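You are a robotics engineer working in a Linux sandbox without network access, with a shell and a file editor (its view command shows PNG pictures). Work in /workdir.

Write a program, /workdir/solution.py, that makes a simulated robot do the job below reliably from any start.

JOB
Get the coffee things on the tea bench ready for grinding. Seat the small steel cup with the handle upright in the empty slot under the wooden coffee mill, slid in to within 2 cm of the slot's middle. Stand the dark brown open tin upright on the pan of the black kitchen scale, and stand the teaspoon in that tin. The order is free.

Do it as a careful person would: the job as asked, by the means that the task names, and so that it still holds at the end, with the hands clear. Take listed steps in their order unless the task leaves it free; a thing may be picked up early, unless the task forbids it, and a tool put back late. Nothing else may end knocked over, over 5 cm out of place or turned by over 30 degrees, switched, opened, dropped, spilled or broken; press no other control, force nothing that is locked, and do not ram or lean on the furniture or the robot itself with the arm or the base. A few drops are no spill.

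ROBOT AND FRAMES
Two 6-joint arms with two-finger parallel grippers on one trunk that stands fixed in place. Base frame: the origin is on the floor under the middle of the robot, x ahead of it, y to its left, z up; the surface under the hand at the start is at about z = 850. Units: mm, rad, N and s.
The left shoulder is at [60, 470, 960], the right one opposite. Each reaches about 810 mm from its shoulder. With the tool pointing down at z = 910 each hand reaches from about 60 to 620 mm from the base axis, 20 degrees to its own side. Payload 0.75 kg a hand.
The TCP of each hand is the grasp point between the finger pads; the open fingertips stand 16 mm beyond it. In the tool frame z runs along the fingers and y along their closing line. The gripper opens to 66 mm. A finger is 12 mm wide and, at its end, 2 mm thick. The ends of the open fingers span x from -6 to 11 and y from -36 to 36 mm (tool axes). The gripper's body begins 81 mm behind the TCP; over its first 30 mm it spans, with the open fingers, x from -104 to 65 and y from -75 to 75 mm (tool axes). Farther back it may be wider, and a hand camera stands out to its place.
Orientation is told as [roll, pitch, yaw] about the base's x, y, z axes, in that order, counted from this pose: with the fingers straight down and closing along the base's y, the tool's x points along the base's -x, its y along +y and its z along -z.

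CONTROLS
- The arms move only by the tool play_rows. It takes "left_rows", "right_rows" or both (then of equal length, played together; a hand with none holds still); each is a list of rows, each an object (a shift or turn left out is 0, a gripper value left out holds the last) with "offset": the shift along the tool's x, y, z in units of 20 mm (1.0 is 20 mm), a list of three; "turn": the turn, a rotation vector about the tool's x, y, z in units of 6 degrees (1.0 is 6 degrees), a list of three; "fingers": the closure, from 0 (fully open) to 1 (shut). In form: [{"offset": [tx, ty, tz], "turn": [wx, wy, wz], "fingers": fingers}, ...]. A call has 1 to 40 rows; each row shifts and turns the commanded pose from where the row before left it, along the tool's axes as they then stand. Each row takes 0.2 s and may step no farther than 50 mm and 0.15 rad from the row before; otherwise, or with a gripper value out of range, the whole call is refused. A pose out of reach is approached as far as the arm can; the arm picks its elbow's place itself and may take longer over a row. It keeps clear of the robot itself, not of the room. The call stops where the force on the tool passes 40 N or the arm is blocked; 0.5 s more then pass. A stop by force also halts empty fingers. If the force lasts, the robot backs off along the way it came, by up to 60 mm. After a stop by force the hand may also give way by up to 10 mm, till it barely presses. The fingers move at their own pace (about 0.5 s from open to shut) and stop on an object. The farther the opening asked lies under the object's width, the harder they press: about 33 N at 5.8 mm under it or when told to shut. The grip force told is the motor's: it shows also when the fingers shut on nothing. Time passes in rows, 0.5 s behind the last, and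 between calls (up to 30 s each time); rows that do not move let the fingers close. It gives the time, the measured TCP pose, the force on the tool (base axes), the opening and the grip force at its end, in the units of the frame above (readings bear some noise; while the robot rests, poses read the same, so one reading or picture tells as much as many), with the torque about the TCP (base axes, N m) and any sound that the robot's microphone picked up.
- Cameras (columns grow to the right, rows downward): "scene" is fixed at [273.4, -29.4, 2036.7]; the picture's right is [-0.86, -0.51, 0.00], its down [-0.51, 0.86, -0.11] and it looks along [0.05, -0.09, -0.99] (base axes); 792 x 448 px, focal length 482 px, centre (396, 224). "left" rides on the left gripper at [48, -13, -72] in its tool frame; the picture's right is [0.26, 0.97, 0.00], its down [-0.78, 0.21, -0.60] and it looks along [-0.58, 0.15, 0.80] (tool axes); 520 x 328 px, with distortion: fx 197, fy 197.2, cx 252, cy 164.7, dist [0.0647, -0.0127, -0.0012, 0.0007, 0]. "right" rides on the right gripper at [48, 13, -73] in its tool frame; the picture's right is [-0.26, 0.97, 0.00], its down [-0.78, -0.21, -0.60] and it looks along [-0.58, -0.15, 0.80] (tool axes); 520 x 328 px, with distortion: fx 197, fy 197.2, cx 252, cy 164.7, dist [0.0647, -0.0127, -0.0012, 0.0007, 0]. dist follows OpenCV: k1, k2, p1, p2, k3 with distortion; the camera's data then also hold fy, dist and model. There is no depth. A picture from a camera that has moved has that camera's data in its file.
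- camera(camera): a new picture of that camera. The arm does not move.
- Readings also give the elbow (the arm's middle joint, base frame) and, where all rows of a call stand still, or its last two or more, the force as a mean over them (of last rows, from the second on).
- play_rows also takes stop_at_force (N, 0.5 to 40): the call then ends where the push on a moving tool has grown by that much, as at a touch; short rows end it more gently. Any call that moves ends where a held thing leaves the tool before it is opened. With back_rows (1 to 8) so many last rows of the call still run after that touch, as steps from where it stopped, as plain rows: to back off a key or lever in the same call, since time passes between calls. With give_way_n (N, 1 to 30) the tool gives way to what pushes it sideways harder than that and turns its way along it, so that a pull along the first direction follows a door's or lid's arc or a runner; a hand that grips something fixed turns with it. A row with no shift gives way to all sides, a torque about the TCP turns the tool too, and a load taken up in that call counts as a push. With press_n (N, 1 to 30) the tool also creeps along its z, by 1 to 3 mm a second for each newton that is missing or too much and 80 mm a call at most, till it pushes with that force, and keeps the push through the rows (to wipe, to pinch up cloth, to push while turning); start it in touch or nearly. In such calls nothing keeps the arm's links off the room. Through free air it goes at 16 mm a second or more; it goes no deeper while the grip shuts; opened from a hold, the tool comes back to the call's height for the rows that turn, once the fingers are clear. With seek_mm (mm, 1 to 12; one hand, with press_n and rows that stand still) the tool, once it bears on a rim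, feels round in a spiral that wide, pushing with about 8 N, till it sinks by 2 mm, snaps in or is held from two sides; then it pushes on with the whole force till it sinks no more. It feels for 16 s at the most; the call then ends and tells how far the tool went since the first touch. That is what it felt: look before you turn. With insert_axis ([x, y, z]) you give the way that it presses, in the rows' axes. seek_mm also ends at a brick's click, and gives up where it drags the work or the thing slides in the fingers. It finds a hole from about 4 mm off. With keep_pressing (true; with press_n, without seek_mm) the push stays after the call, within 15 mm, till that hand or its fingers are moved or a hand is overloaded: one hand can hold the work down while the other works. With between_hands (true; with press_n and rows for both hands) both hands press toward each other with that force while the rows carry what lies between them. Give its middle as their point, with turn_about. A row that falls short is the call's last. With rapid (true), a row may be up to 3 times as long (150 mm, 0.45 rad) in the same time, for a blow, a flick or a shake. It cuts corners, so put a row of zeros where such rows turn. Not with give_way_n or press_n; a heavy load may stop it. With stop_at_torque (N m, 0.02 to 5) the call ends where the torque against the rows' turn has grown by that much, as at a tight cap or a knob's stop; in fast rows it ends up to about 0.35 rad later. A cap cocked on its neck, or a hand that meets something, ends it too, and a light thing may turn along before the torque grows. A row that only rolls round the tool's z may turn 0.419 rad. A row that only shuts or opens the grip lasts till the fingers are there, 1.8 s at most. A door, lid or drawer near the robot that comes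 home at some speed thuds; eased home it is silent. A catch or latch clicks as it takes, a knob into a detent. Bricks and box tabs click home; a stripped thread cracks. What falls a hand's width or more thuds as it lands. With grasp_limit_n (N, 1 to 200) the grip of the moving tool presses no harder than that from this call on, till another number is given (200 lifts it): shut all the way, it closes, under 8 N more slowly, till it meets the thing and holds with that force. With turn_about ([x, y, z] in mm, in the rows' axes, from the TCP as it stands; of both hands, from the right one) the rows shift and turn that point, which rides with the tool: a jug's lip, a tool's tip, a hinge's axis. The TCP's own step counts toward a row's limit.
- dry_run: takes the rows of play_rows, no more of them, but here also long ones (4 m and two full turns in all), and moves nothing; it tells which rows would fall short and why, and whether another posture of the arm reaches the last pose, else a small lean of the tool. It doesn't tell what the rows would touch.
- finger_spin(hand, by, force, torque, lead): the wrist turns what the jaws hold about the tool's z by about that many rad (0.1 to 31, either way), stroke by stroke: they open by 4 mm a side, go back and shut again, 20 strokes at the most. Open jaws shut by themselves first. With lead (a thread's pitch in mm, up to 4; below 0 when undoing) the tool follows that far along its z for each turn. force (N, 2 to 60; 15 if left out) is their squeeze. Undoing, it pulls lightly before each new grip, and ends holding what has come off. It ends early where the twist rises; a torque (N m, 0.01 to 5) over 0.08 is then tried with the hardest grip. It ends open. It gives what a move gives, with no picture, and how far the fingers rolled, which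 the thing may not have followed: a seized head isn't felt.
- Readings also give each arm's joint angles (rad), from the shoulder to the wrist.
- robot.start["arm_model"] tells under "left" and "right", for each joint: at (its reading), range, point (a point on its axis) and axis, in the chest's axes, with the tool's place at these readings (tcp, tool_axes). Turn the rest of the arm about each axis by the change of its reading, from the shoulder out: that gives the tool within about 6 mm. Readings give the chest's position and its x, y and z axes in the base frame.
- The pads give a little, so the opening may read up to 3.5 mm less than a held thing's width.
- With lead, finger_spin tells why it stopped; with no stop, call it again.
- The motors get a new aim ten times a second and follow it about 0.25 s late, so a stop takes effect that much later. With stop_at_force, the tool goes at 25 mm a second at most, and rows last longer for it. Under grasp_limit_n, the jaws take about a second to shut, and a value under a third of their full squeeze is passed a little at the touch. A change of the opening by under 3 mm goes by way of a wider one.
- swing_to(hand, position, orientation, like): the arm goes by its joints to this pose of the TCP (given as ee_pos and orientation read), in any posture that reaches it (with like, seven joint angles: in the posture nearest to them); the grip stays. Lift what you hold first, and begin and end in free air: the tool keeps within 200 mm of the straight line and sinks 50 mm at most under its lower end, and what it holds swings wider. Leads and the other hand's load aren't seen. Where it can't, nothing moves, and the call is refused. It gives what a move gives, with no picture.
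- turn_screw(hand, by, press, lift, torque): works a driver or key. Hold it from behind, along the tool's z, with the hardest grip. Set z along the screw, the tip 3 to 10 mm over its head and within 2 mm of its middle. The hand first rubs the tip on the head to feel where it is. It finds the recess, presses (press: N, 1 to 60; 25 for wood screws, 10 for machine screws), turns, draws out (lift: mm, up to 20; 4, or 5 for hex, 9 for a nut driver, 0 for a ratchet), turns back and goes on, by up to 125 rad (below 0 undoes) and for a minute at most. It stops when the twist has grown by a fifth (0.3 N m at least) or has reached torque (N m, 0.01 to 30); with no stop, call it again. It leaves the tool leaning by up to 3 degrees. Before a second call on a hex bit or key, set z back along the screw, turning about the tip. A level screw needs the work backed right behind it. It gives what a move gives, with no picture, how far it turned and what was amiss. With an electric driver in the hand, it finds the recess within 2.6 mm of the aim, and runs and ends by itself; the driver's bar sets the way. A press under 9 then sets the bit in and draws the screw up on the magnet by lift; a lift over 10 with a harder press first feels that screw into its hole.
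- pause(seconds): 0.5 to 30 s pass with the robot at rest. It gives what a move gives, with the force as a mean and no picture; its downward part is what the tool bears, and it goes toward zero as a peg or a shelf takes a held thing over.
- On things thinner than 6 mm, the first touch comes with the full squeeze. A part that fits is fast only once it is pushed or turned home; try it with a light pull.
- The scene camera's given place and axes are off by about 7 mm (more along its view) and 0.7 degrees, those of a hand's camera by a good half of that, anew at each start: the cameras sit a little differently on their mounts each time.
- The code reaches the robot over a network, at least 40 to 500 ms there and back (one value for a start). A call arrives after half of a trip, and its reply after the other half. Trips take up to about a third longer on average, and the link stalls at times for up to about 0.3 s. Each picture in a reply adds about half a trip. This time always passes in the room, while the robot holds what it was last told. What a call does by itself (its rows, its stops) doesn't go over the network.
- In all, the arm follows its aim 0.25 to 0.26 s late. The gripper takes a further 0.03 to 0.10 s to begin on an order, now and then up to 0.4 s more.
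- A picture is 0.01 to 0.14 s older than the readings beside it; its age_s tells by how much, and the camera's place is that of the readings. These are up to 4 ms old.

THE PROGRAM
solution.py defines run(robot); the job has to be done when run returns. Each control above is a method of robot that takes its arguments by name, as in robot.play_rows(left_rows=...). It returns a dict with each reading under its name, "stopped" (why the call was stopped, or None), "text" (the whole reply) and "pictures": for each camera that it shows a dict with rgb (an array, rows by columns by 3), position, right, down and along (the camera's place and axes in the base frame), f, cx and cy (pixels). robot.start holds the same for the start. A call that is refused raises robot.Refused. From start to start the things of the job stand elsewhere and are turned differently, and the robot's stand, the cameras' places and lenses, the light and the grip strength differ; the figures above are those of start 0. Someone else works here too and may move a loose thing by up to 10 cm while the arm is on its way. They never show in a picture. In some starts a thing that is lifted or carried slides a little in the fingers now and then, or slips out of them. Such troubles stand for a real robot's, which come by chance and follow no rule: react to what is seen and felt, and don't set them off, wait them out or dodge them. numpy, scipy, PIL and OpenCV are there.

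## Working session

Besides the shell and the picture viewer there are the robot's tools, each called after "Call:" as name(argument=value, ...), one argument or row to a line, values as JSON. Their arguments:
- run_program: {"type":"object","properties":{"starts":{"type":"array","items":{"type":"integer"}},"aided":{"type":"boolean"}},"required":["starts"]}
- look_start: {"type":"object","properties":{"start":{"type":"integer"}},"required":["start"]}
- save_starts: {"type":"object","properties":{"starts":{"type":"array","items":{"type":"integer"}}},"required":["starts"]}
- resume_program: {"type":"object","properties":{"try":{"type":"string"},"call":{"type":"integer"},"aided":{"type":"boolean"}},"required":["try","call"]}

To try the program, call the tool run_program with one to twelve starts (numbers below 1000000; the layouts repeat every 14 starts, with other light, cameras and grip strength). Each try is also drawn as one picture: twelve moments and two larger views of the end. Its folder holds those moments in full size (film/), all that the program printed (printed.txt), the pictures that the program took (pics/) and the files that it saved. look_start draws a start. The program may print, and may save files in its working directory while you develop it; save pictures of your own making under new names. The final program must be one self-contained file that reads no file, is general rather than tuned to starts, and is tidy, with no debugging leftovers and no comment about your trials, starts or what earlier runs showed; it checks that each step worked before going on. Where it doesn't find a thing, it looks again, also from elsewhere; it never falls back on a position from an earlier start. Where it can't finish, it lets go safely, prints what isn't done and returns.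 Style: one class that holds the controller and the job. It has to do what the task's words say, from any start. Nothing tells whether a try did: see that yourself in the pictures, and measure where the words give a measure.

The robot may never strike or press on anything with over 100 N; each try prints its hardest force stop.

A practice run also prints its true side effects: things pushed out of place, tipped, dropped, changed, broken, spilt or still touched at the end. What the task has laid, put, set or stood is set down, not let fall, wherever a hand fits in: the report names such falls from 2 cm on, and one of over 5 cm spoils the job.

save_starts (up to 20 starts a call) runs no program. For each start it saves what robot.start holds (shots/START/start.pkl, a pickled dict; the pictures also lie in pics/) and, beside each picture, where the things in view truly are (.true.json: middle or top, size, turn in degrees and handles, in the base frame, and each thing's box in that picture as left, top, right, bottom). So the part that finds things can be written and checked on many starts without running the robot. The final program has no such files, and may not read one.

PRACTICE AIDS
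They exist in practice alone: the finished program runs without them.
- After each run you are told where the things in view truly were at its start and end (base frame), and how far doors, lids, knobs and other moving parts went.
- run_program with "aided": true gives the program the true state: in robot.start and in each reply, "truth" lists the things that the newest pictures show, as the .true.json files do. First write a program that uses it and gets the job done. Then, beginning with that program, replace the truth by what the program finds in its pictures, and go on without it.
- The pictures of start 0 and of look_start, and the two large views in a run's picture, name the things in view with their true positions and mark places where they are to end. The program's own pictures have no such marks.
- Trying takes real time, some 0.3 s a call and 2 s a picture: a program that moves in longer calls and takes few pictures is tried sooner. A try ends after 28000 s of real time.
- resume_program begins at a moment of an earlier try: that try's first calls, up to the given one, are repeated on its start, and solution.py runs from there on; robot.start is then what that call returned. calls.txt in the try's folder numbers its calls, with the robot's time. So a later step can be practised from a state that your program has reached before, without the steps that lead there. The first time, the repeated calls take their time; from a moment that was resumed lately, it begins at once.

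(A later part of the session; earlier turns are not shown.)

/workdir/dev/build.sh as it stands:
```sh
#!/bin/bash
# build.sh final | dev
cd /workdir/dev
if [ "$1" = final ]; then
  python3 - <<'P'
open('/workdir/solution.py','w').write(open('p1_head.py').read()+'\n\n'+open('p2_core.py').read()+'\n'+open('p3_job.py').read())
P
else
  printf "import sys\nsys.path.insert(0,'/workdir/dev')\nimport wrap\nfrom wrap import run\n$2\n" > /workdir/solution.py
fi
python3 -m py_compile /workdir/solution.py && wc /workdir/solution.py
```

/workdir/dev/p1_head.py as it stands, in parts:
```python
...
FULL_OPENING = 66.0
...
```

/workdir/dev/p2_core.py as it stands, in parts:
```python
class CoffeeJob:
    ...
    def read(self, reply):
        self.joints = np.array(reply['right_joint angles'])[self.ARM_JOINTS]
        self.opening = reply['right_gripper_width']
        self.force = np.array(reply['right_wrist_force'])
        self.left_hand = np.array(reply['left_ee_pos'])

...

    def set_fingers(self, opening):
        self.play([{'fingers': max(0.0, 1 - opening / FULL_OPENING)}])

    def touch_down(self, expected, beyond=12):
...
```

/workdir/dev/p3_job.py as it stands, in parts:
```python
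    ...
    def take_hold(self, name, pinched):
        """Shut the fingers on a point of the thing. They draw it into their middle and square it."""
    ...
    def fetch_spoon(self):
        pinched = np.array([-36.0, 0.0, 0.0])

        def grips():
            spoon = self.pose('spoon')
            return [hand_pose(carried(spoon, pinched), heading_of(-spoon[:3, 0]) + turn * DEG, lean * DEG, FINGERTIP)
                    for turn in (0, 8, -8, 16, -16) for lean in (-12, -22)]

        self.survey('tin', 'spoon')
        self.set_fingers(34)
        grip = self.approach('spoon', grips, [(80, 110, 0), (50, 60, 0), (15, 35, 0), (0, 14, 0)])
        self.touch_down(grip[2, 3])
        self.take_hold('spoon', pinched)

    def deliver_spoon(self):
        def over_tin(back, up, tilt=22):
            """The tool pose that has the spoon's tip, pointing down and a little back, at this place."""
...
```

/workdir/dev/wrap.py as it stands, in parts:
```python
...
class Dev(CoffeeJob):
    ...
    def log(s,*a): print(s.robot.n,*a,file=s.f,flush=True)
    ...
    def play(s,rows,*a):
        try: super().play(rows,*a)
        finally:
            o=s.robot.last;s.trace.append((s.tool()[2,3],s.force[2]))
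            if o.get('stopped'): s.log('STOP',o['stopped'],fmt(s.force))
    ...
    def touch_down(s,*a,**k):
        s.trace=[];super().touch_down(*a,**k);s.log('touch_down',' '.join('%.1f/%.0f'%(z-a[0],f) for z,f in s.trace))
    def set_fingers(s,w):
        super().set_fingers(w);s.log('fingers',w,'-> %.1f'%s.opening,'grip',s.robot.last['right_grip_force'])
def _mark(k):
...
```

View /workdir/runs/035_start312/film.png

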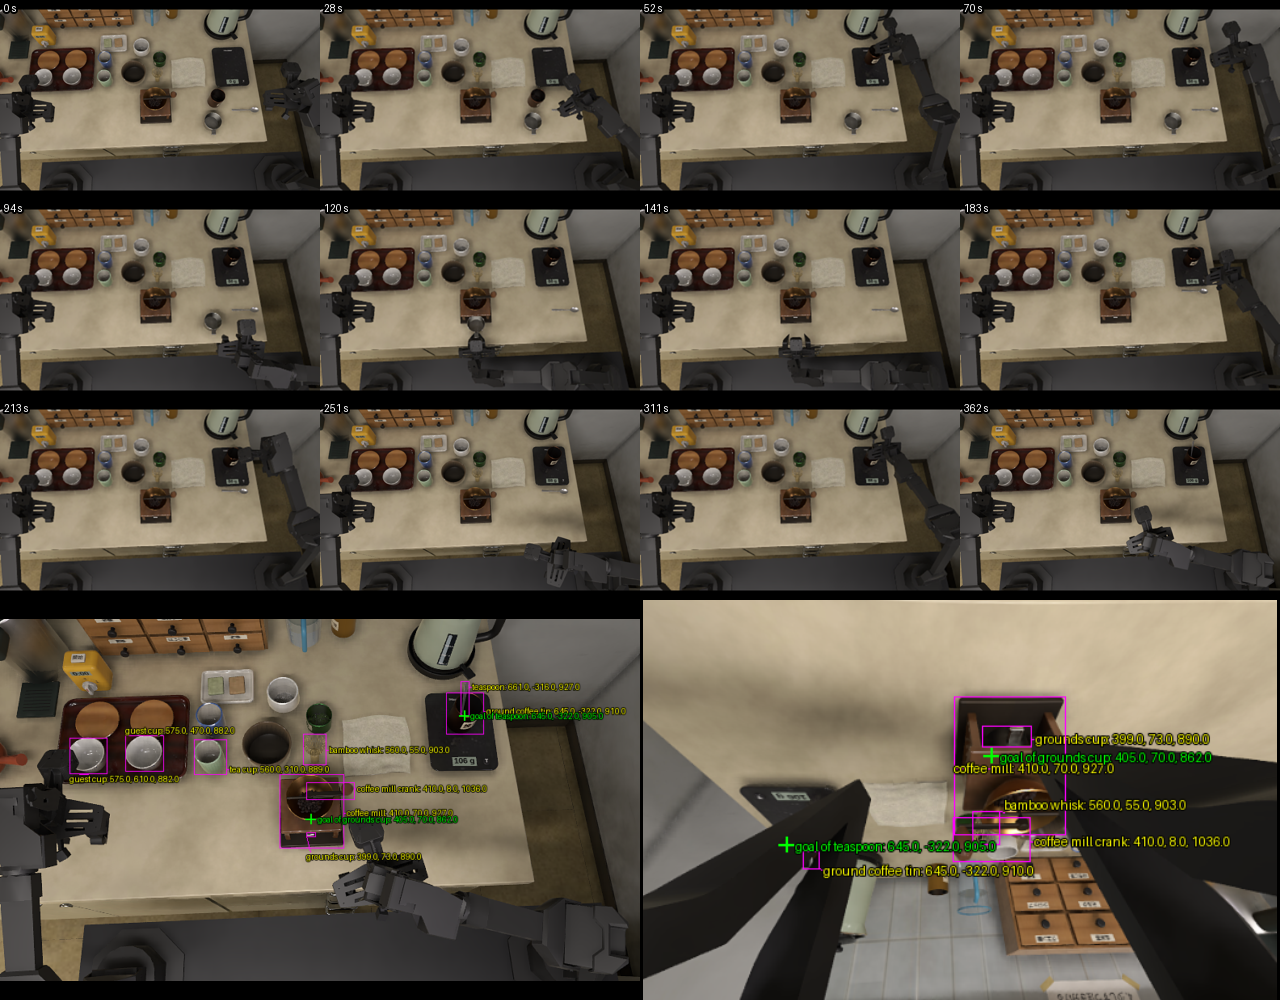

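```bash
cd /workdir/runs/035_start302; ls; ls pics | wc -l; grep -n -i -B14 -A4 "stopped\|limit" calls.txt | cut -c1-260 | head -50
```

```text
calls.txt
film
film.png
pics
printed.txt
solution.py
84
```

```bash
cd /workdir/runs/035_start302; sed -n '115,150p' calls.txt | cut -c1-200; ls pics | sed -n '45,70p' | tr '\n' ' '
```

```text
115 170.7 s camera
116 172.1 s play_rows
117 172.9 s play_rows
118 173.8 s play_rows
119 173.9 s camera
120 175.2 s play_rows
121 176.2 s play_rows
122 177.3 s play_rows
123 178.1 s play_rows
124 179.0 s play_rows
125 179.8 s play_rows
126 180.6 s play_rows
127 181.5 s play_rows
128 182.3 s play_rows
129 183.2 s play_rows
130 184.0 s play_rows
131 184.8 s play_rows
132 185.8 s play_rows
133 186.9 s play_rows
134 189.1 s play_rows
135 190.3 s play_rows
136 193.6 s play_rows
137 198.4 s play_rows
138 199.2 s play_rows
139 200.7 s play_rows
140 201.7 s play_rows
141 201.8 s camera
142 203.8 s play_rows
143 204.6 s play_rows
144 208.3 s play_rows
145 209.1 s play_rows
146 209.2 s camera
147 218.6 s play_rows
148 222.7 s play_rows
149 225.3 s play_rows
150 226.2 s play_rows
107_right.json 107_right.png 109_right.json 109_right.png 111_right.json 111_right.png 125_right.json 125_right.png 132_right.json 132_right.png 134_right.json 134_right.png 138_right.json 138_right.png 142_right.json 142_right.png 167_right.json 167_right.png 172_scene.json 172_scene.png 178_right.json 178_right.png 180_right.json 180_right.png 184_right.json 184_right.png 
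```

```bash
cd /workdir/runs; for d in 033_start224 024_start1; do grep -n -B12 -A6 STOP $d/dev.txt | cut -c1-260 | head -24; echo; done
```

```text
127-116 PIC v25 right
128-116   see spoon  q 0.75 OK slack 2.5 moved 2.6 at [388 -340 850] hd -17 tilt 0.0 dq [-1.5 0.1 0.5 1.3 0.1 -1.7] [0.75]
129-118 go [399 -344 926] calls 2 err [-0.9 0.6 -2.6] [-0.3 0.3 0.0] F [14 5 0] w 33.9 t 160 q45 [-0.20 0.94]
130-119 PIC v26 right
131-119   see spoon  q 0.73 OK slack 2.5 moved 1.5 at [387 -340 850] hd -17 tilt 0.1 dq [-1.5 0.2 0.2 1.6 0.5 -1.8] [0.73]
132-120 go [364 -333 901] calls 1 err [0.7 -0.0 1.8] [0.1 -0.4 -0.4] F [12 6 -1] w 33.9 t 161 q45 [-0.23 0.85]
133-121 PIC v27 right
134-121   see spoon  q 0.77 OK slack 2.5 moved 3.2 at [388 -338 850] hd -17 tilt 0.1 dq [-1.5 0.0 -0.2 1.6 0.6 -1.7] [0.77]
135-123 go [351 -327 880] calls 2 err [0.3 1.5 -1.2] [0.1 -0.3 0.1] F [-2 -0 2] w 33.9 t 164 q45 [-0.26 0.76]
136-124 PIC v28 right
137-124   see spoon  q 0.89 OK slack 2.5 moved 1.1 at [389 -338 850] hd -17 tilt 0.1 dq [-1.5 -0.1 -0.1 1.5 0.5 -1.7] [0.89]
138-132 touch_down 9.3/7 6.1/8 4.1/8 2.4/6 1.4/12 1.5/16 1.5/20 1.0/14
139:133 STOP stopped in row 1 (right hand): the force on the tool passed its limit at 40 N (the readings are from after the stop); the commanded pose is now the measured one [2 3 0]
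140-133 == recover spoon
141-133 == let_go
142-134 fingers 36 -> 35.8 grip 0.1
143-135 go [351 -326 937] calls 1 err [-2.1 -0.9 -7.7] [-0.4 0.9 -0.1] F [-0 -1 -9] w 35.8 t 175 q45 [-0.22 0.96]
144-135 == inspect tin
145-136 fingers 66.0 -> 65.9 grip 0.1

122-112 PIC v24 right
123-112   see spoon  q 0.74 OK slack 2.5 moved 7.4 at [364 -387 850] hd -18 tilt 0.0 dq [-0.8 0.5 -0.1 2.5 -3.2 2.5] [0.74]
124-115 go [375 -391 926] calls 3 err [0.4 0.5 -0.9] [-0.1 -0.2 -0.1] F [12 4 -3] w 34.1 t 180 q45 [-0.21 0.96]
125-116 PIC v25 right
126-116   see spoon  q 0.72 OK slack 10 moved 6.6 at [356 -388 850] hd -18 tilt 0.1 dq [-0.8 1.1 0.5 2.6 -3.1 2.5] [0.69 0.72]
127-117 go [334 -381 901] calls 1 err [-0.7 -1.3 -0.3] [-0.3 0.3 -0.2] F [12 5 -0] w 34.1 t 183 q45 [-0.24 0.88]
128-118 PIC v26 right
129-118   see spoon  q 0.71 OK slack 2.5 moved 2.4 at [353 -389 850] hd -18 tilt 0.0 dq [-0.8 1.1 0.7 2.6 -3.3 2.5] [0.71]
130-119 go [316 -377 880] calls 1 err [0.8 0.1 2.5] [-0.0 -0.4 -0.1] F [8 4 1] w 34.1 t 185 q45 [-0.27 0.81]
131-120 PIC v27 right
132-120   see spoon  q 0.77 OK slack 2.5 moved 2.3 at [352 -389 850] hd -18 tilt 0.0 dq [-0.8 1.1 0.6 2.5 -3.3 2.5] [0.77]
133-133 touch_down 16.1/6 12.2/7 7.7/8 5.5/8 3.3/7 1.4/7 -0.3/8 -2.0/6 -3.4/6 -4.8/8 -6.6/7 -7.3/11 -7.3/11
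134:134 STOP stopped in row 1 (right hand): the force on the tool passed its limit at 41 N (the readings are from after the stop); the commanded pose is now the measured one [-0 0 -2]
135-134 == recover spoon
136-134 == let_go
137-135 fingers 36 -> 35.5 grip 0.0
138-136 go [317 -382 929] calls 1 err [-2.5 -2.0 -7.8] [-0.5 1.3 -0.1] F [2 2 -10] w 35.5 t 204 q45 [-0.25 0.98]
139-136 == inspect tin
140-137 fingers 66.0 -> 65.5 grip 0.1
```

```bash
cd /workdir; cat > solution.py <<'P'
import numpy as np
def show(t,o): print(t,np.round(o['right_ee_pos'],1),np.round(o['right_orientation'],3),'F',o['right_wrist_force'],'T',o['right_wrist_torque'],'w',o['right_gripper_width'],o['right_grip_force'],o.get('stopped'))
def run(robot):
    show('start',robot.start)
    for w in (28,22,16,12,8,0):
        o=robot.play_rows(right_rows=[{'fingers':1-w/66}]);show(w,o)
        if o['stopped']: break
    robot.camera(camera='right')
P
```

```text
(no output)
```

Call:
resume_program(
  try="035_start302",
  call=133,
)

```text
start 302: the program ran to its end; ended at 193 s after 7 calls; force stops 1, the hardest at 40 N; side effects: bench spoon is still touched; picture: runs/036_start302/film.png
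truly, at the start (base frame, mm): grounds cup middle [506.0, -81.0, 878.0], turned -90.0 degrees; ground coffee tin middle [450.0, -232.0, 892.0], turned 105.0 degrees; kitchen scale pan top [683.0, -320.0, 868.0], turned -90.0 degrees; teaspoon middle [417.0, -354.0, 852.0], turned 72.0 degrees; coffee mill crank middle [460.0, 8.0, 1036.0], turned to -0.0 degrees (shut 0.0, open 360.0); guest cup middle [625.0, 470.0, 882.0], turned -90.0 degrees; tea cup middle [610.0, 310.0, 889.0], turned -90.0 degrees; guest cup middle [625.0, 610.0, 882.0], turned -90.0 degrees; kitchen scale tare button middle [579.0, -375.0, 869.0], slid to -0.0 (shut 0.0, open 2.0); serving tray middle [685.0, 540.0, 859.0], turned -90.0 degrees; coffee mill middle [460.0, 70.0, 927.0], turned -90.0 degrees; tea cup middle [710.0, 310.0, 889.0], turned -90.0 degrees; wooden saucer middle [735.0, 470.0, 863.0], turned -90.0 degrees; kitchen scale middle [665.0, -320.0, 859.0], turned -90.0 degrees; table cloth middle [645.0, -103.0, 851.0], its own corners [[561.0, -19.0, 851.0], [565.0, -184.0, 852.0], [721.0, -185.0, 851.0], [717.0, -19.0, 853.0]], 100% lying open; wooden saucer middle [735.0, 610.0, 863.0], turned -90.0 degrees
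truly, at the end (base frame, mm): ground coffee tin middle [680.0, -323.0, 910.0], turned 90.0 degrees; teaspoon middle [415.0, -352.0, 852.0], turned 71.0 degrees; kitchen scale tare button middle [579.0, -375.0, 869.0], slid to -0.0 (shut 0.0, open 2.0); kitchen scale middle [665.0, -320.0, 859.0], turned -90.0 degrees; guest cup middle [625.0, 470.0, 882.0], turned -90.0 degrees; tea cup middle [610.0, 310.0, 889.0], turned -90.0 degrees; guest cup middle [625.0, 610.0, 882.0], turned -90.0 degrees; table cloth middle [645.0, -103.0, 851.0], its own corners [[561.0, -19.0, 851.0], [565.0, -184.0, 852.0], [721.0, -185.0, 851.0], [717.0, -19.0, 853.0]], 100% lying open; serving tray middle [685.0, 540.0, 859.0], turned -90.0 degrees; tea cup middle [710.0, 310.0, 889.0], turned -90.0 degrees; kettle switch middle [823.0, -357.0, 888.0], turned to 0.0 degrees (shut 0.0, open 14.0); wooden saucer middle [735.0, 470.0, 863.0], turned -90.0 degrees; coffee mill crank middle [460.0, 8.0, 1036.0], turned to 0.0 degrees (shut 0.0, open 360.0); wooden saucer middle [735.0, 610.0, 863.0], turned -90.0 degrees; matcha bowl middle [630.0, 170.0, 885.0], turned -90.0 degrees
truly, parts that move: coffee mill crank turns from 0 (shut) to 360 (open) degrees: -0 at the start, -0 to -0 on the way, 0 at the end; kitchen scale tare button slides from 0 (shut) to 2 (open) mm: -0 at the start, -0 to -0 on the way, -0 at the end; green tea button slides from 0 (shut) to 3 (open) mm: -0 at the start, -0 to -0 on the way, -0 at the end; kettle switch turns from 0 (shut) to 14 (open) degrees: 0 at the start, 0 to 0 on the way, 0 at the end; kettle lid turns from 0 (shut) to 82 (open) degrees: -0 at the start, -0 to -0 on the way, -0 at the end
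start [ 404.8 -394.5  869.3] [-0.005  0.3   -1.909] F [5.4, -1.5, 1.6] T [0.13, 0.36, 0.12] w 35.4 0.1 None
28 [ 404.3 -394.1  869.3] [-0.009  0.299 -1.91 ] F [-3.4, -0.3, -0.7] T [-0.03, -0.38, -0.13] w 28.4 0.0 None
22 [ 404.5 -393.8  869.5] [-0.009  0.302 -1.908] F [-1.1, 1.0, 0.1] T [-0.06, 0.0, 0.04] w 22.4 0.1 None
16 [ 404.3 -394.5  869.3] [-0.007  0.297 -1.907] F [0.0, 0.5, 1.2] T [-0.1, 0.04, 0.04] w 16.4 0.1 None
12 [ 404.6 -394.4  869.3] [-0.005  0.298 -1.906] F [1.9, -0.4, 1.4] T [0.13, 0.34, 0.11] w 12.4 0.0 None
8 [ 404.7 -394.   869.5] [-0.007  0.302 -1.904] F [3.0, 0.9, 0.3] T [-0.06, 0.03, 0.05] w 8.6 12.8 None
0 [ 404.6 -394.   869.4] [-0.007  0.302 -1.904] F [2.7, 1.2, 1.9] T [-0.07, 0.02, 0.07] w 8.6 12.8 None
```

```bash
cd /workdir; cat > solution.py <<'P'
import numpy as np
def show(t,o): print(t,np.round(o['right_ee_pos'],1),np.round(o['right_orientation'],3),'F',o['right_wrist_force'],'T',o['right_wrist_torque'],'w',o['right_gripper_width'],o['right_grip_force'],o.get('stopped'))
def run(robot):
    show('start',robot.start)
    show('still',robot.play_rows(right_rows=[{}]))
    for w in (28,22,16,12,8,0):
        o=robot.play_rows(right_rows=[{'fingers':1-w/66}]);show(w,o)
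        if o['stopped']: break
P
```

```text
(no output)
```

Call:
resume_program(
  try="035_start302",
  call=132,
)

```text
start 302: the program ran to its end; ended at 193 s after 7 calls; force stops 1, the hardest at 40 N; side effects: bench spoon is still touched; picture: runs/037_start302/film.png
truly, at the start (base frame, mm): grounds cup middle [506.0, -81.0, 878.0], turned -90.0 degrees; ground coffee tin middle [450.0, -232.0, 892.0], turned 105.0 degrees; kitchen scale pan top [683.0, -320.0, 868.0], turned -90.0 degrees; teaspoon middle [417.0, -354.0, 852.0], turned 72.0 degrees; coffee mill crank middle [460.0, 8.0, 1036.0], turned to -0.0 degrees (shut 0.0, open 360.0); guest cup middle [625.0, 470.0, 882.0], turned -90.0 degrees; tea cup middle [610.0, 310.0, 889.0], turned -90.0 degrees; guest cup middle [625.0, 610.0, 882.0], turned -90.0 degrees; kitchen scale tare button middle [579.0, -375.0, 869.0], slid to -0.0 (shut 0.0, open 2.0); serving tray middle [685.0, 540.0, 859.0], turned -90.0 degrees; coffee mill middle [460.0, 70.0, 927.0], turned -90.0 degrees; tea cup middle [710.0, 310.0, 889.0], turned -90.0 degrees; wooden saucer middle [735.0, 470.0, 863.0], turned -90.0 degrees; kitchen scale middle [665.0, -320.0, 859.0], turned -90.0 degrees; table cloth middle [645.0, -103.0, 851.0], its own corners [[561.0, -19.0, 851.0], [565.0, -184.0, 852.0], [721.0, -185.0, 851.0], [717.0, -19.0, 853.0]], 100% lying open; wooden saucer middle [735.0, 610.0, 863.0], turned -90.0 degrees
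truly, at the end (base frame, mm): ground coffee tin middle [680.0, -323.0, 910.0], turned 90.0 degrees; teaspoon middle [415.0, -352.0, 852.0], turned 71.0 degrees; kitchen scale tare button middle [579.0, -375.0, 869.0], slid to -0.0 (shut 0.0, open 2.0); kitchen scale middle [665.0, -320.0, 859.0], turned -90.0 degrees; guest cup middle [625.0, 470.0, 882.0], turned -90.0 degrees; tea cup middle [610.0, 310.0, 889.0], turned -90.0 degrees; guest cup middle [625.0, 610.0, 882.0], turned -90.0 degrees; table cloth middle [645.0, -103.0, 851.0], its own corners [[561.0, -19.0, 851.0], [565.0, -184.0, 852.0], [721.0, -185.0, 851.0], [717.0, -19.0, 853.0]], 100% lying open; serving tray middle [685.0, 540.0, 859.0], turned -90.0 degrees; tea cup middle [710.0, 310.0, 889.0], turned -90.0 degrees; kettle switch middle [823.0, -357.0, 888.0], turned to 0.0 degrees (shut 0.0, open 14.0); wooden saucer middle [735.0, 470.0, 863.0], turned -90.0 degrees; coffee mill crank middle [460.0, 8.0, 1036.0], turned to 0.0 degrees (shut 0.0, open 360.0); wooden saucer middle [735.0, 610.0, 863.0], turned -90.0 degrees; matcha bowl middle [630.0, 170.0, 885.0], turned -90.0 degrees
truly, parts that move: coffee mill crank turns from 0 (shut) to 360 (open) degrees: -0 at the start, -0 to -0 on the way, 0 at the end; kitchen scale tare button slides from 0 (shut) to 2 (open) mm: -0 at the start, -0 to -0 on the way, -0 at the end; green tea button slides from 0 (shut) to 3 (open) mm: -0 at the start, -0 to -0 on the way, -0 at the end; kettle switch turns from 0 (shut) to 14 (open) degrees: 0 at the start, 0 to 0 on the way, 0 at the end; kettle lid turns from 0 (shut) to 82 (open) degrees: -0 at the start, -0 to -0 on the way, -0 at the end
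start [ 404.2 -394.2  869.3] [-0.009  0.298 -1.911] F [-0.7, 0.5, -0.7] T [-0.11, -0.09, 0.01] w 8.5 23.3 stopped in row 1 (right hand): the force on the tool passed its limit at 40 N (the readings are from after the stop); the commanded pose is now the measured one
still [ 404.5 -394.1  869.5] [-0.007  0.302 -1.909] F [2.9, 1.4, 0.6] T [-0.07, 0.08, 0.03] w 9.4 3.7 None
28 [ 404.8 -395.   869.2] [-0.007  0.297 -1.911] F [-2.2, -0.4, -2.0] T [0.03, -0.29, -0.09] w 28.1 0.1 None
22 [ 404.7 -394.4  869.5] [-0.007  0.301 -1.911] F [0.5, 0.6, 1.9] T [-0.02, 0.1, 0.09] w 22.2 0.0 None
16 [ 404.7 -393.9  869.6] [-0.007  0.302 -1.909] F [3.3, 0.8, 0.7] T [-0.04, 0.1, 0.02] w 16.2 0.1 None
12 [ 404.4 -394.6  869.3] [-0.007  0.297 -1.91 ] F [-2.4, -1.1, -0.9] T [0.01, -0.29, -0.14] w 12.1 0.0 None
8 [ 404.3 -393.8  869.5] [-0.007  0.302 -1.907] F [3.1, 1.5, 0.3] T [-0.09, 0.08, 0.02] w 8.6 13.4 None
0 [ 404.2 -393.9  869.4] [-0.007  0.302 -1.907] F [3.3, 1.8, 1.1] T [-0.07, 0.09, 0.04] w 8.6 13.2 None
```

Call:
resume_program(
  try="035_start302",
  call=131,
)

```text
start 302: the program ran to its end; ended at 192 s after 7 calls; force stops 0; side effects: bench spoon is still touched; picture: runs/038_start302/film.png
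truly, at the start (base frame, mm): grounds cup middle [506.0, -81.0, 878.0], turned -90.0 degrees; ground coffee tin middle [450.0, -232.0, 892.0], turned 105.0 degrees; kitchen scale pan top [683.0, -320.0, 868.0], turned -90.0 degrees; teaspoon middle [417.0, -354.0, 852.0], turned 72.0 degrees; coffee mill crank middle [460.0, 8.0, 1036.0], turned to -0.0 degrees (shut 0.0, open 360.0); guest cup middle [625.0, 470.0, 882.0], turned -90.0 degrees; tea cup middle [610.0, 310.0, 889.0], turned -90.0 degrees; guest cup middle [625.0, 610.0, 882.0], turned -90.0 degrees; kitchen scale tare button middle [579.0, -375.0, 869.0], slid to -0.0 (shut 0.0, open 2.0); serving tray middle [685.0, 540.0, 859.0], turned -90.0 degrees; coffee mill middle [460.0, 70.0, 927.0], turned -90.0 degrees; tea cup middle [710.0, 310.0, 889.0], turned -90.0 degrees; wooden saucer middle [735.0, 470.0, 863.0], turned -90.0 degrees; kitchen scale middle [665.0, -320.0, 859.0], turned -90.0 degrees; table cloth middle [645.0, -103.0, 851.0], its own corners [[561.0, -19.0, 851.0], [565.0, -184.0, 852.0], [721.0, -185.0, 851.0], [717.0, -19.0, 853.0]], 100% lying open; wooden saucer middle [735.0, 610.0, 863.0], turned -90.0 degrees
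truly, at the end (base frame, mm): ground coffee tin middle [680.0, -323.0, 910.0], turned 90.0 degrees; teaspoon middle [415.0, -353.0, 852.0], turned 71.0 degrees; kitchen scale tare button middle [579.0, -375.0, 869.0], slid to -0.0 (shut 0.0, open 2.0); kitchen scale middle [665.0, -320.0, 859.0], turned -90.0 degrees; guest cup middle [625.0, 470.0, 882.0], turned -90.0 degrees; tea cup middle [610.0, 310.0, 889.0], turned -90.0 degrees; guest cup middle [625.0, 610.0, 882.0], turned -90.0 degrees; table cloth middle [645.0, -103.0, 851.0], its own corners [[561.0, -19.0, 851.0], [565.0, -184.0, 852.0], [721.0, -185.0, 851.0], [717.0, -19.0, 853.0]], 100% lying open; serving tray middle [685.0, 540.0, 859.0], turned -90.0 degrees; tea cup middle [710.0, 310.0, 889.0], turned -90.0 degrees; wooden saucer middle [735.0, 470.0, 863.0], turned -90.0 degrees; kettle switch middle [823.0, -357.0, 888.0], turned to 0.0 degrees (shut 0.0, open 14.0); coffee mill crank middle [460.0, 8.0, 1036.0], turned to 0.0 degrees (shut 0.0, open 360.0); wooden saucer middle [735.0, 610.0, 863.0], turned -90.0 degrees; matcha bowl middle [630.0, 170.0, 885.0], turned -90.0 degrees
truly, parts that move: coffee mill crank turns from 0 (shut) to 360 (open) degrees: -0 at the start, -0 to -0 on the way, 0 at the end; kitchen scale tare button slides from 0 (shut) to 2 (open) mm: -0 at the start, -0 to -0 on the way, -0 at the end; green tea button slides from 0 (shut) to 3 (open) mm: -0 at the start, -0 to -0 on the way, -0 at the end; kettle switch turns from 0 (shut) to 14 (open) degrees: 0 at the start, 0 to 0 on the way, 0 at the end; kettle lid turns from 0 (shut) to 82 (open) degrees: -0 at the start, -0 to -0 on the way, -0 at the end
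start [ 407.3 -395.6  869.2] [ 0.005  0.298 -1.906] F [-0.4, -1.0, 10.0] T [-0.1, -0.08, 0.02] w 34.6 2.0 None
still [ 407.2 -395.6  869.2] [ 0.005  0.298 -1.906] F [0.1, 0.2, 10.0] T [-0.05, -0.02, 0.08] w 34.6 1.2 None
28 [ 405.  -394.7  868.7] [-0.006  0.299 -1.91 ] F [-4.0, -0.6, 13.9] T [-0.08, 0.06, 0.11] w 29.3 3.8 None
22 [ 404.3 -394.2  868.9] [-0.011  0.297 -1.911] F [-1.5, -1.9, 13.6] T [0.11, 0.46, 0.17] w 25.0 6.0 None
16 [ 404.2 -394.2  869. ] [-0.009  0.297 -1.911] F [-10.3, -0.3, 9.8] T [0.03, -0.11, -0.12] w 17.8 4.4 None
12 [ 404.2 -394.2  869. ] [-0.009  0.297 -1.91 ] F [-9.0, -0.2, 10.6] T [0.1, 0.11, -0.05] w 13.7 4.3 None
8 [ 404.3 -394.4  869. ] [-0.011  0.295 -1.915] F [-6.0, -0.6, 7.9] T [0.11, 0.4, 0.15] w 8.9 12.4 None
0 [ 404.4 -394.4  869. ] [-0.011  0.295 -1.915] F [-5.2, -0.9, 8.5] T [0.15, 0.4, 0.09] w 8.8 12.9 None
```

```bash
cd /workdir; cat > solution.py <<'P'
import numpy as np
def show(t,o): print(t,np.round(o['right_ee_pos'],1),'F',o['right_wrist_force'],'w',o['right_gripper_width'],o['right_grip_force'],o.get('stopped'),o['time'])
def run(robot):
    show('start',robot.start)
    show('steps',robot.play_rows(right_rows=[{'fingers':1-w/66} for w in (28,22,16)]))
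    show('shut',robot.play_rows(right_rows=[{'fingers':1}]))
    show('still',robot.play_rows(right_rows=[{},{}]))
    show('up',robot.play_rows(right_rows=[{'offset':[0,0,-0.4]}]*4))
P
```

```text
(no output)
```

Call:
resume_program(
  try="035_start302",
  call=131,
)

```text
start 302: the program ran to its end; ended at 190 s after 4 calls; force stops 0; side effects: bench spoon is still touched; picture: runs/039_start302/film.png
truly, at the start (base frame, mm): grounds cup middle [506.0, -81.0, 878.0], turned -90.0 degrees; ground coffee tin middle [450.0, -232.0, 892.0], turned 105.0 degrees; kitchen scale pan top [683.0, -320.0, 868.0], turned -90.0 degrees; teaspoon middle [417.0, -354.0, 852.0], turned 72.0 degrees; coffee mill crank middle [460.0, 8.0, 1036.0], turned to -0.0 degrees (shut 0.0, open 360.0); guest cup middle [625.0, 470.0, 882.0], turned -90.0 degrees; tea cup middle [610.0, 310.0, 889.0], turned -90.0 degrees; guest cup middle [625.0, 610.0, 882.0], turned -90.0 degrees; kitchen scale tare button middle [579.0, -375.0, 869.0], slid to -0.0 (shut 0.0, open 2.0); serving tray middle [685.0, 540.0, 859.0], turned -90.0 degrees; coffee mill middle [460.0, 70.0, 927.0], turned -90.0 degrees; tea cup middle [710.0, 310.0, 889.0], turned -90.0 degrees; wooden saucer middle [735.0, 470.0, 863.0], turned -90.0 degrees; kitchen scale middle [665.0, -320.0, 859.0], turned -90.0 degrees; table cloth middle [645.0, -103.0, 851.0], its own corners [[561.0, -19.0, 851.0], [565.0, -184.0, 852.0], [721.0, -185.0, 851.0], [717.0, -19.0, 853.0]], 100% lying open; wooden saucer middle [735.0, 610.0, 863.0], turned -90.0 degrees
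truly, at the end (base frame, mm): ground coffee tin middle [680.0, -323.0, 910.0], turned 90.0 degrees; teaspoon middle [408.0, -365.0, 868.0], turned 70.0 degrees; kitchen scale tare button middle [579.0, -375.0, 869.0], slid to -0.0 (shut 0.0, open 2.0); kitchen scale middle [665.0, -320.0, 859.0], turned -90.0 degrees; guest cup middle [625.0, 470.0, 882.0], turned -90.0 degrees; tea cup middle [610.0, 310.0, 889.0], turned -90.0 degrees; guest cup middle [625.0, 610.0, 882.0], turned -90.0 degrees; table cloth middle [645.0, -103.0, 851.0], its own corners [[561.0, -19.0, 851.0], [565.0, -184.0, 852.0], [721.0, -185.0, 851.0], [717.0, -19.0, 853.0]], 100% lying open; serving tray middle [685.0, 540.0, 859.0], turned -90.0 degrees; tea cup middle [710.0, 310.0, 889.0], turned -90.0 degrees; wooden saucer middle [735.0, 470.0, 863.0], turned -90.0 degrees; kettle switch middle [823.0, -357.0, 888.0], turned to 0.0 degrees (shut 0.0, open 14.0); coffee mill crank middle [460.0, 8.0, 1036.0], turned to 0.0 degrees (shut 0.0, open 360.0); wooden saucer middle [735.0, 610.0, 863.0], turned -90.0 degrees; matcha bowl middle [630.0, 170.0, 885.0], turned -90.0 degrees
truly, parts that move: coffee mill crank turns from 0 (shut) to 360 (open) degrees: -0 at the start, -0 to -0 on the way, 0 at the end; kitchen scale tare button slides from 0 (shut) to 2 (open) mm: -0 at the start, -0 to -0 on the way, -0 at the end; kettle switch turns from 0 (shut) to 14 (open) degrees: 0 at the start, 0 to 0 on the way, 0 at the end
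start [ 407.3 -395.6  869.2] F [-0.4, -1.0, 10.0] w 34.6 2.0 None 184.8
steps [ 404.2 -394.3  869.1] F [-8.8, -0.3, 8.7] w 18.1 4.7 None 186.8
shut [ 404.7 -394.5  869.2] F [-6.6, -0.1, 8.7] w 8.5 22.8 None 187.9
still [ 405.1 -394.5  869.1] F [-6.5, -0.5, 8.6] w 8.5 22.8 None 188.9
up [ 397.4 -404.4  885.2] F [0.6, 0.8, -10.3] w 8.5 23.1 None 190.3
```

```bash
cd /workdir/dev; python3 - <<'P'
s=open('p3_job.py').read()
a="""        self.touch_down(grip[2, 3])
        self.take_hold('spoon', pinched)
"""
b="""        self.touch_down(grip[2, 3])
        # The fingertips rub on the bench, so they close by degrees.
        self.set_fingers(28, 22, 16)
        self.take_hold('spoon', pinched)
"""
assert a in s; open('p3_job.py','w').write(s.replace(a,b))
s=open('p2_core.py').read()
a="""    def set_fingers(self, opening):
        self.play([{'fingers': max(0.0, 1 - opening / FULL_OPENING)}])
"""
b="""    def set_fingers(self, *openings):
        self.play([{'fingers': max(0.0, 1 - opening / FULL_OPENING)} for opening in openings])
"""
assert a in s; open('p2_core.py','w').write(s.replace(a,b))
s=open('wrap.py').read()
s=s.replace("def set_fingers(s,w):\n        super().set_fingers(w);s.log('fingers',w,","def set_fingers(s,*w):\n        super().set_fingers(*w);s.log('fingers',w[-1],")
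open('wrap.py','w').write(s)
P
./build.sh dev; cat rep.py
```

```text
 5  9 79 /workdir/solution.py
# compact report per run: troubles, low fits, touch-downs, held-pose errors against the truth
from rp import *
import re
from truthend import ends
for d in [d for a in sys.argv[1:] for d in sorted(glob.glob('/workdir/runs/'+a))]:
    L=open(d+'/dev.txt').read().split('\n');nv=0;o=[];low={}
    for l in L:
        m=re.search(r'PIC v(\d+)',l)
        if m: nv=int(m[1])
        m=re.search(r'see (\w+) (held)? q ([\d.]+) (\w+) slack ([\d.]+) moved ([\d.]+)',l)
        if m:
            k=m[1]+('H' if m[2] else '')
            if m[4]=='OK': low[k]=min(low.get(k,(9,0)),(float(m[3]),nv))
            if (m[4]=='no' and m[5]!='2') or (m[4]=='OK' and m[2] and float(m[6])>8): o.append('v%d:%s q%s %s d%s'%(nv,k,m[3],m[4],m[6]))
        if 'STOP' in l: o.append('v%d:'%nv+l.split('STOP')[1][30:95])
        if 'recover' in l: o.append('RECOVER')
        if 'find' in l and 'False' in l: o.append('v%d:'%nv+l.split('find')[1])
        m=re.search(r'touch_down .*?(\S+) (\S+)$',l)
        if m: o.append('td'+m[1]+'>'+m[2])
        if 'streak' in l and not any('streak' in x for x in o[-1:]): o.append(l[l.index('streak'):])
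        m=re.search(r'fingers 0 -> (\S+)',l)
        if m: o.append('w'+m[1])
    F=[(np.linalg.norm([float(x) for x in m[1].split()]),l.split()[0]) for l in L if (m:=re.search(r' F \[(.*?)\]',l))];o.append('Fmax %.0f@%s'%max(F))
    q4=[abs(float(m[1])) for l in L if (m:=re.search(r'q45 \[(\S+) (\S+)\]',l)) and abs(float(m[2]))<0.45];o.append('q4 %.1f'%max(q4+[0]))
    print(os.path.basename(d),' | '.join(o));print('    end',ends(os.path.basename(d)));print('    low',' '.join('%s %.2f@%d'%(k,*v) for k,v in low.items()))
```

Call:
run_program(
  starts=[302],
  aided=true,
)

```text
start 302: the program ran to its end; ended at 278 s after 187 calls; force stops 0; side effects: none; picture: runs/040_start302/film.png
truly, at the start (base frame, mm): grounds cup middle [506.0, -81.0, 878.0], turned -90.0 degrees; ground coffee tin middle [450.0, -232.0, 892.0], turned 105.0 degrees; kitchen scale pan top [683.0, -320.0, 868.0], turned -90.0 degrees; teaspoon middle [417.0, -354.0, 852.0], turned 72.0 degrees; coffee mill crank middle [460.0, 8.0, 1036.0], turned to -0.0 degrees (shut 0.0, open 360.0); guest cup middle [625.0, 470.0, 882.0], turned -90.0 degrees; tea cup middle [610.0, 310.0, 889.0], turned -90.0 degrees; guest cup middle [625.0, 610.0, 882.0], turned -90.0 degrees; kitchen scale tare button middle [579.0, -375.0, 869.0], slid to -0.0 (shut 0.0, open 2.0); serving tray middle [685.0, 540.0, 859.0], turned -90.0 degrees; coffee mill middle [460.0, 70.0, 927.0], turned -90.0 degrees; tea cup middle [710.0, 310.0, 889.0], turned -90.0 degrees; wooden saucer middle [735.0, 470.0, 863.0], turned -90.0 degrees; kitchen scale middle [665.0, -320.0, 859.0], turned -90.0 degrees; table cloth middle [645.0, -103.0, 851.0], its own corners [[561.0, -19.0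, 851.0], [565.0, -184.0, 852.0], [721.0, -185.0, 851.0], [717.0, -19.0, 853.0]], 100% lying open; wooden saucer middle [735.0, 610.0, 863.0], turned -90.0 degrees
truly, at the end (base frame, mm): grounds cup middle [447.0, 73.0, 890.0], turned -89.0 degrees; coffee mill cup bay top [455.0, 70.0, 862.0], turned -90.0 degrees; ground coffee tin middle [685.0, -320.0, 910.0], turned 90.0 degrees; teaspoon middle [704.0, -316.0, 929.0], turned -169.0 degrees; coffee mill crank middle [460.0, 8.0, 1036.0], turned to 0.0 degrees (shut 0.0, open 360.0); guest cup middle [625.0, 470.0, 882.0], turned -90.0 degrees; coffee mill middle [460.0, 70.0, 927.0], turned -90.0 degrees; tea cup middle [610.0, 310.0, 889.0], turned -90.0 degrees; guest cup middle [625.0, 610.0, 882.0], turned -90.0 degrees; serving tray middle [685.0, 540.0, 859.0], turned -90.0 degrees; tea cup middle [710.0, 310.0, 889.0], turned -90.0 degrees; wooden saucer middle [735.0, 470.0, 863.0], turned -90.0 degrees; wooden saucer middle [735.0, 610.0, 863.0], turned -90.0 degrees; matcha bowl middle [630.0, 170.0, 885.0], turned -90.0 degrees
truly, parts that move: coffee mill crank turns from 0 (shut) to 360 (open) degrees: -0 at the start, -0 to -0 on the way, 0 at the end; kitchen scale tare button slides from 0 (shut) to 2 (open) mm: -0 at the start, -0 to -0 on the way, -0 at the end; green tea button slides from 0 (shut) to 3 (open) mm: -0 at the start, -0 to -0 on the way, -0 at the end; kettle switch turns from 0 (shut) to 14 (open) degrees: 0 at the start, 0 to 0 on the way, 0 at the end; kettle lid turns from 0 (shut) to 82 (open) degrees: -0 at the start, -0 to -0 on the way, -0 at the end
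The coffee things are ready.
```

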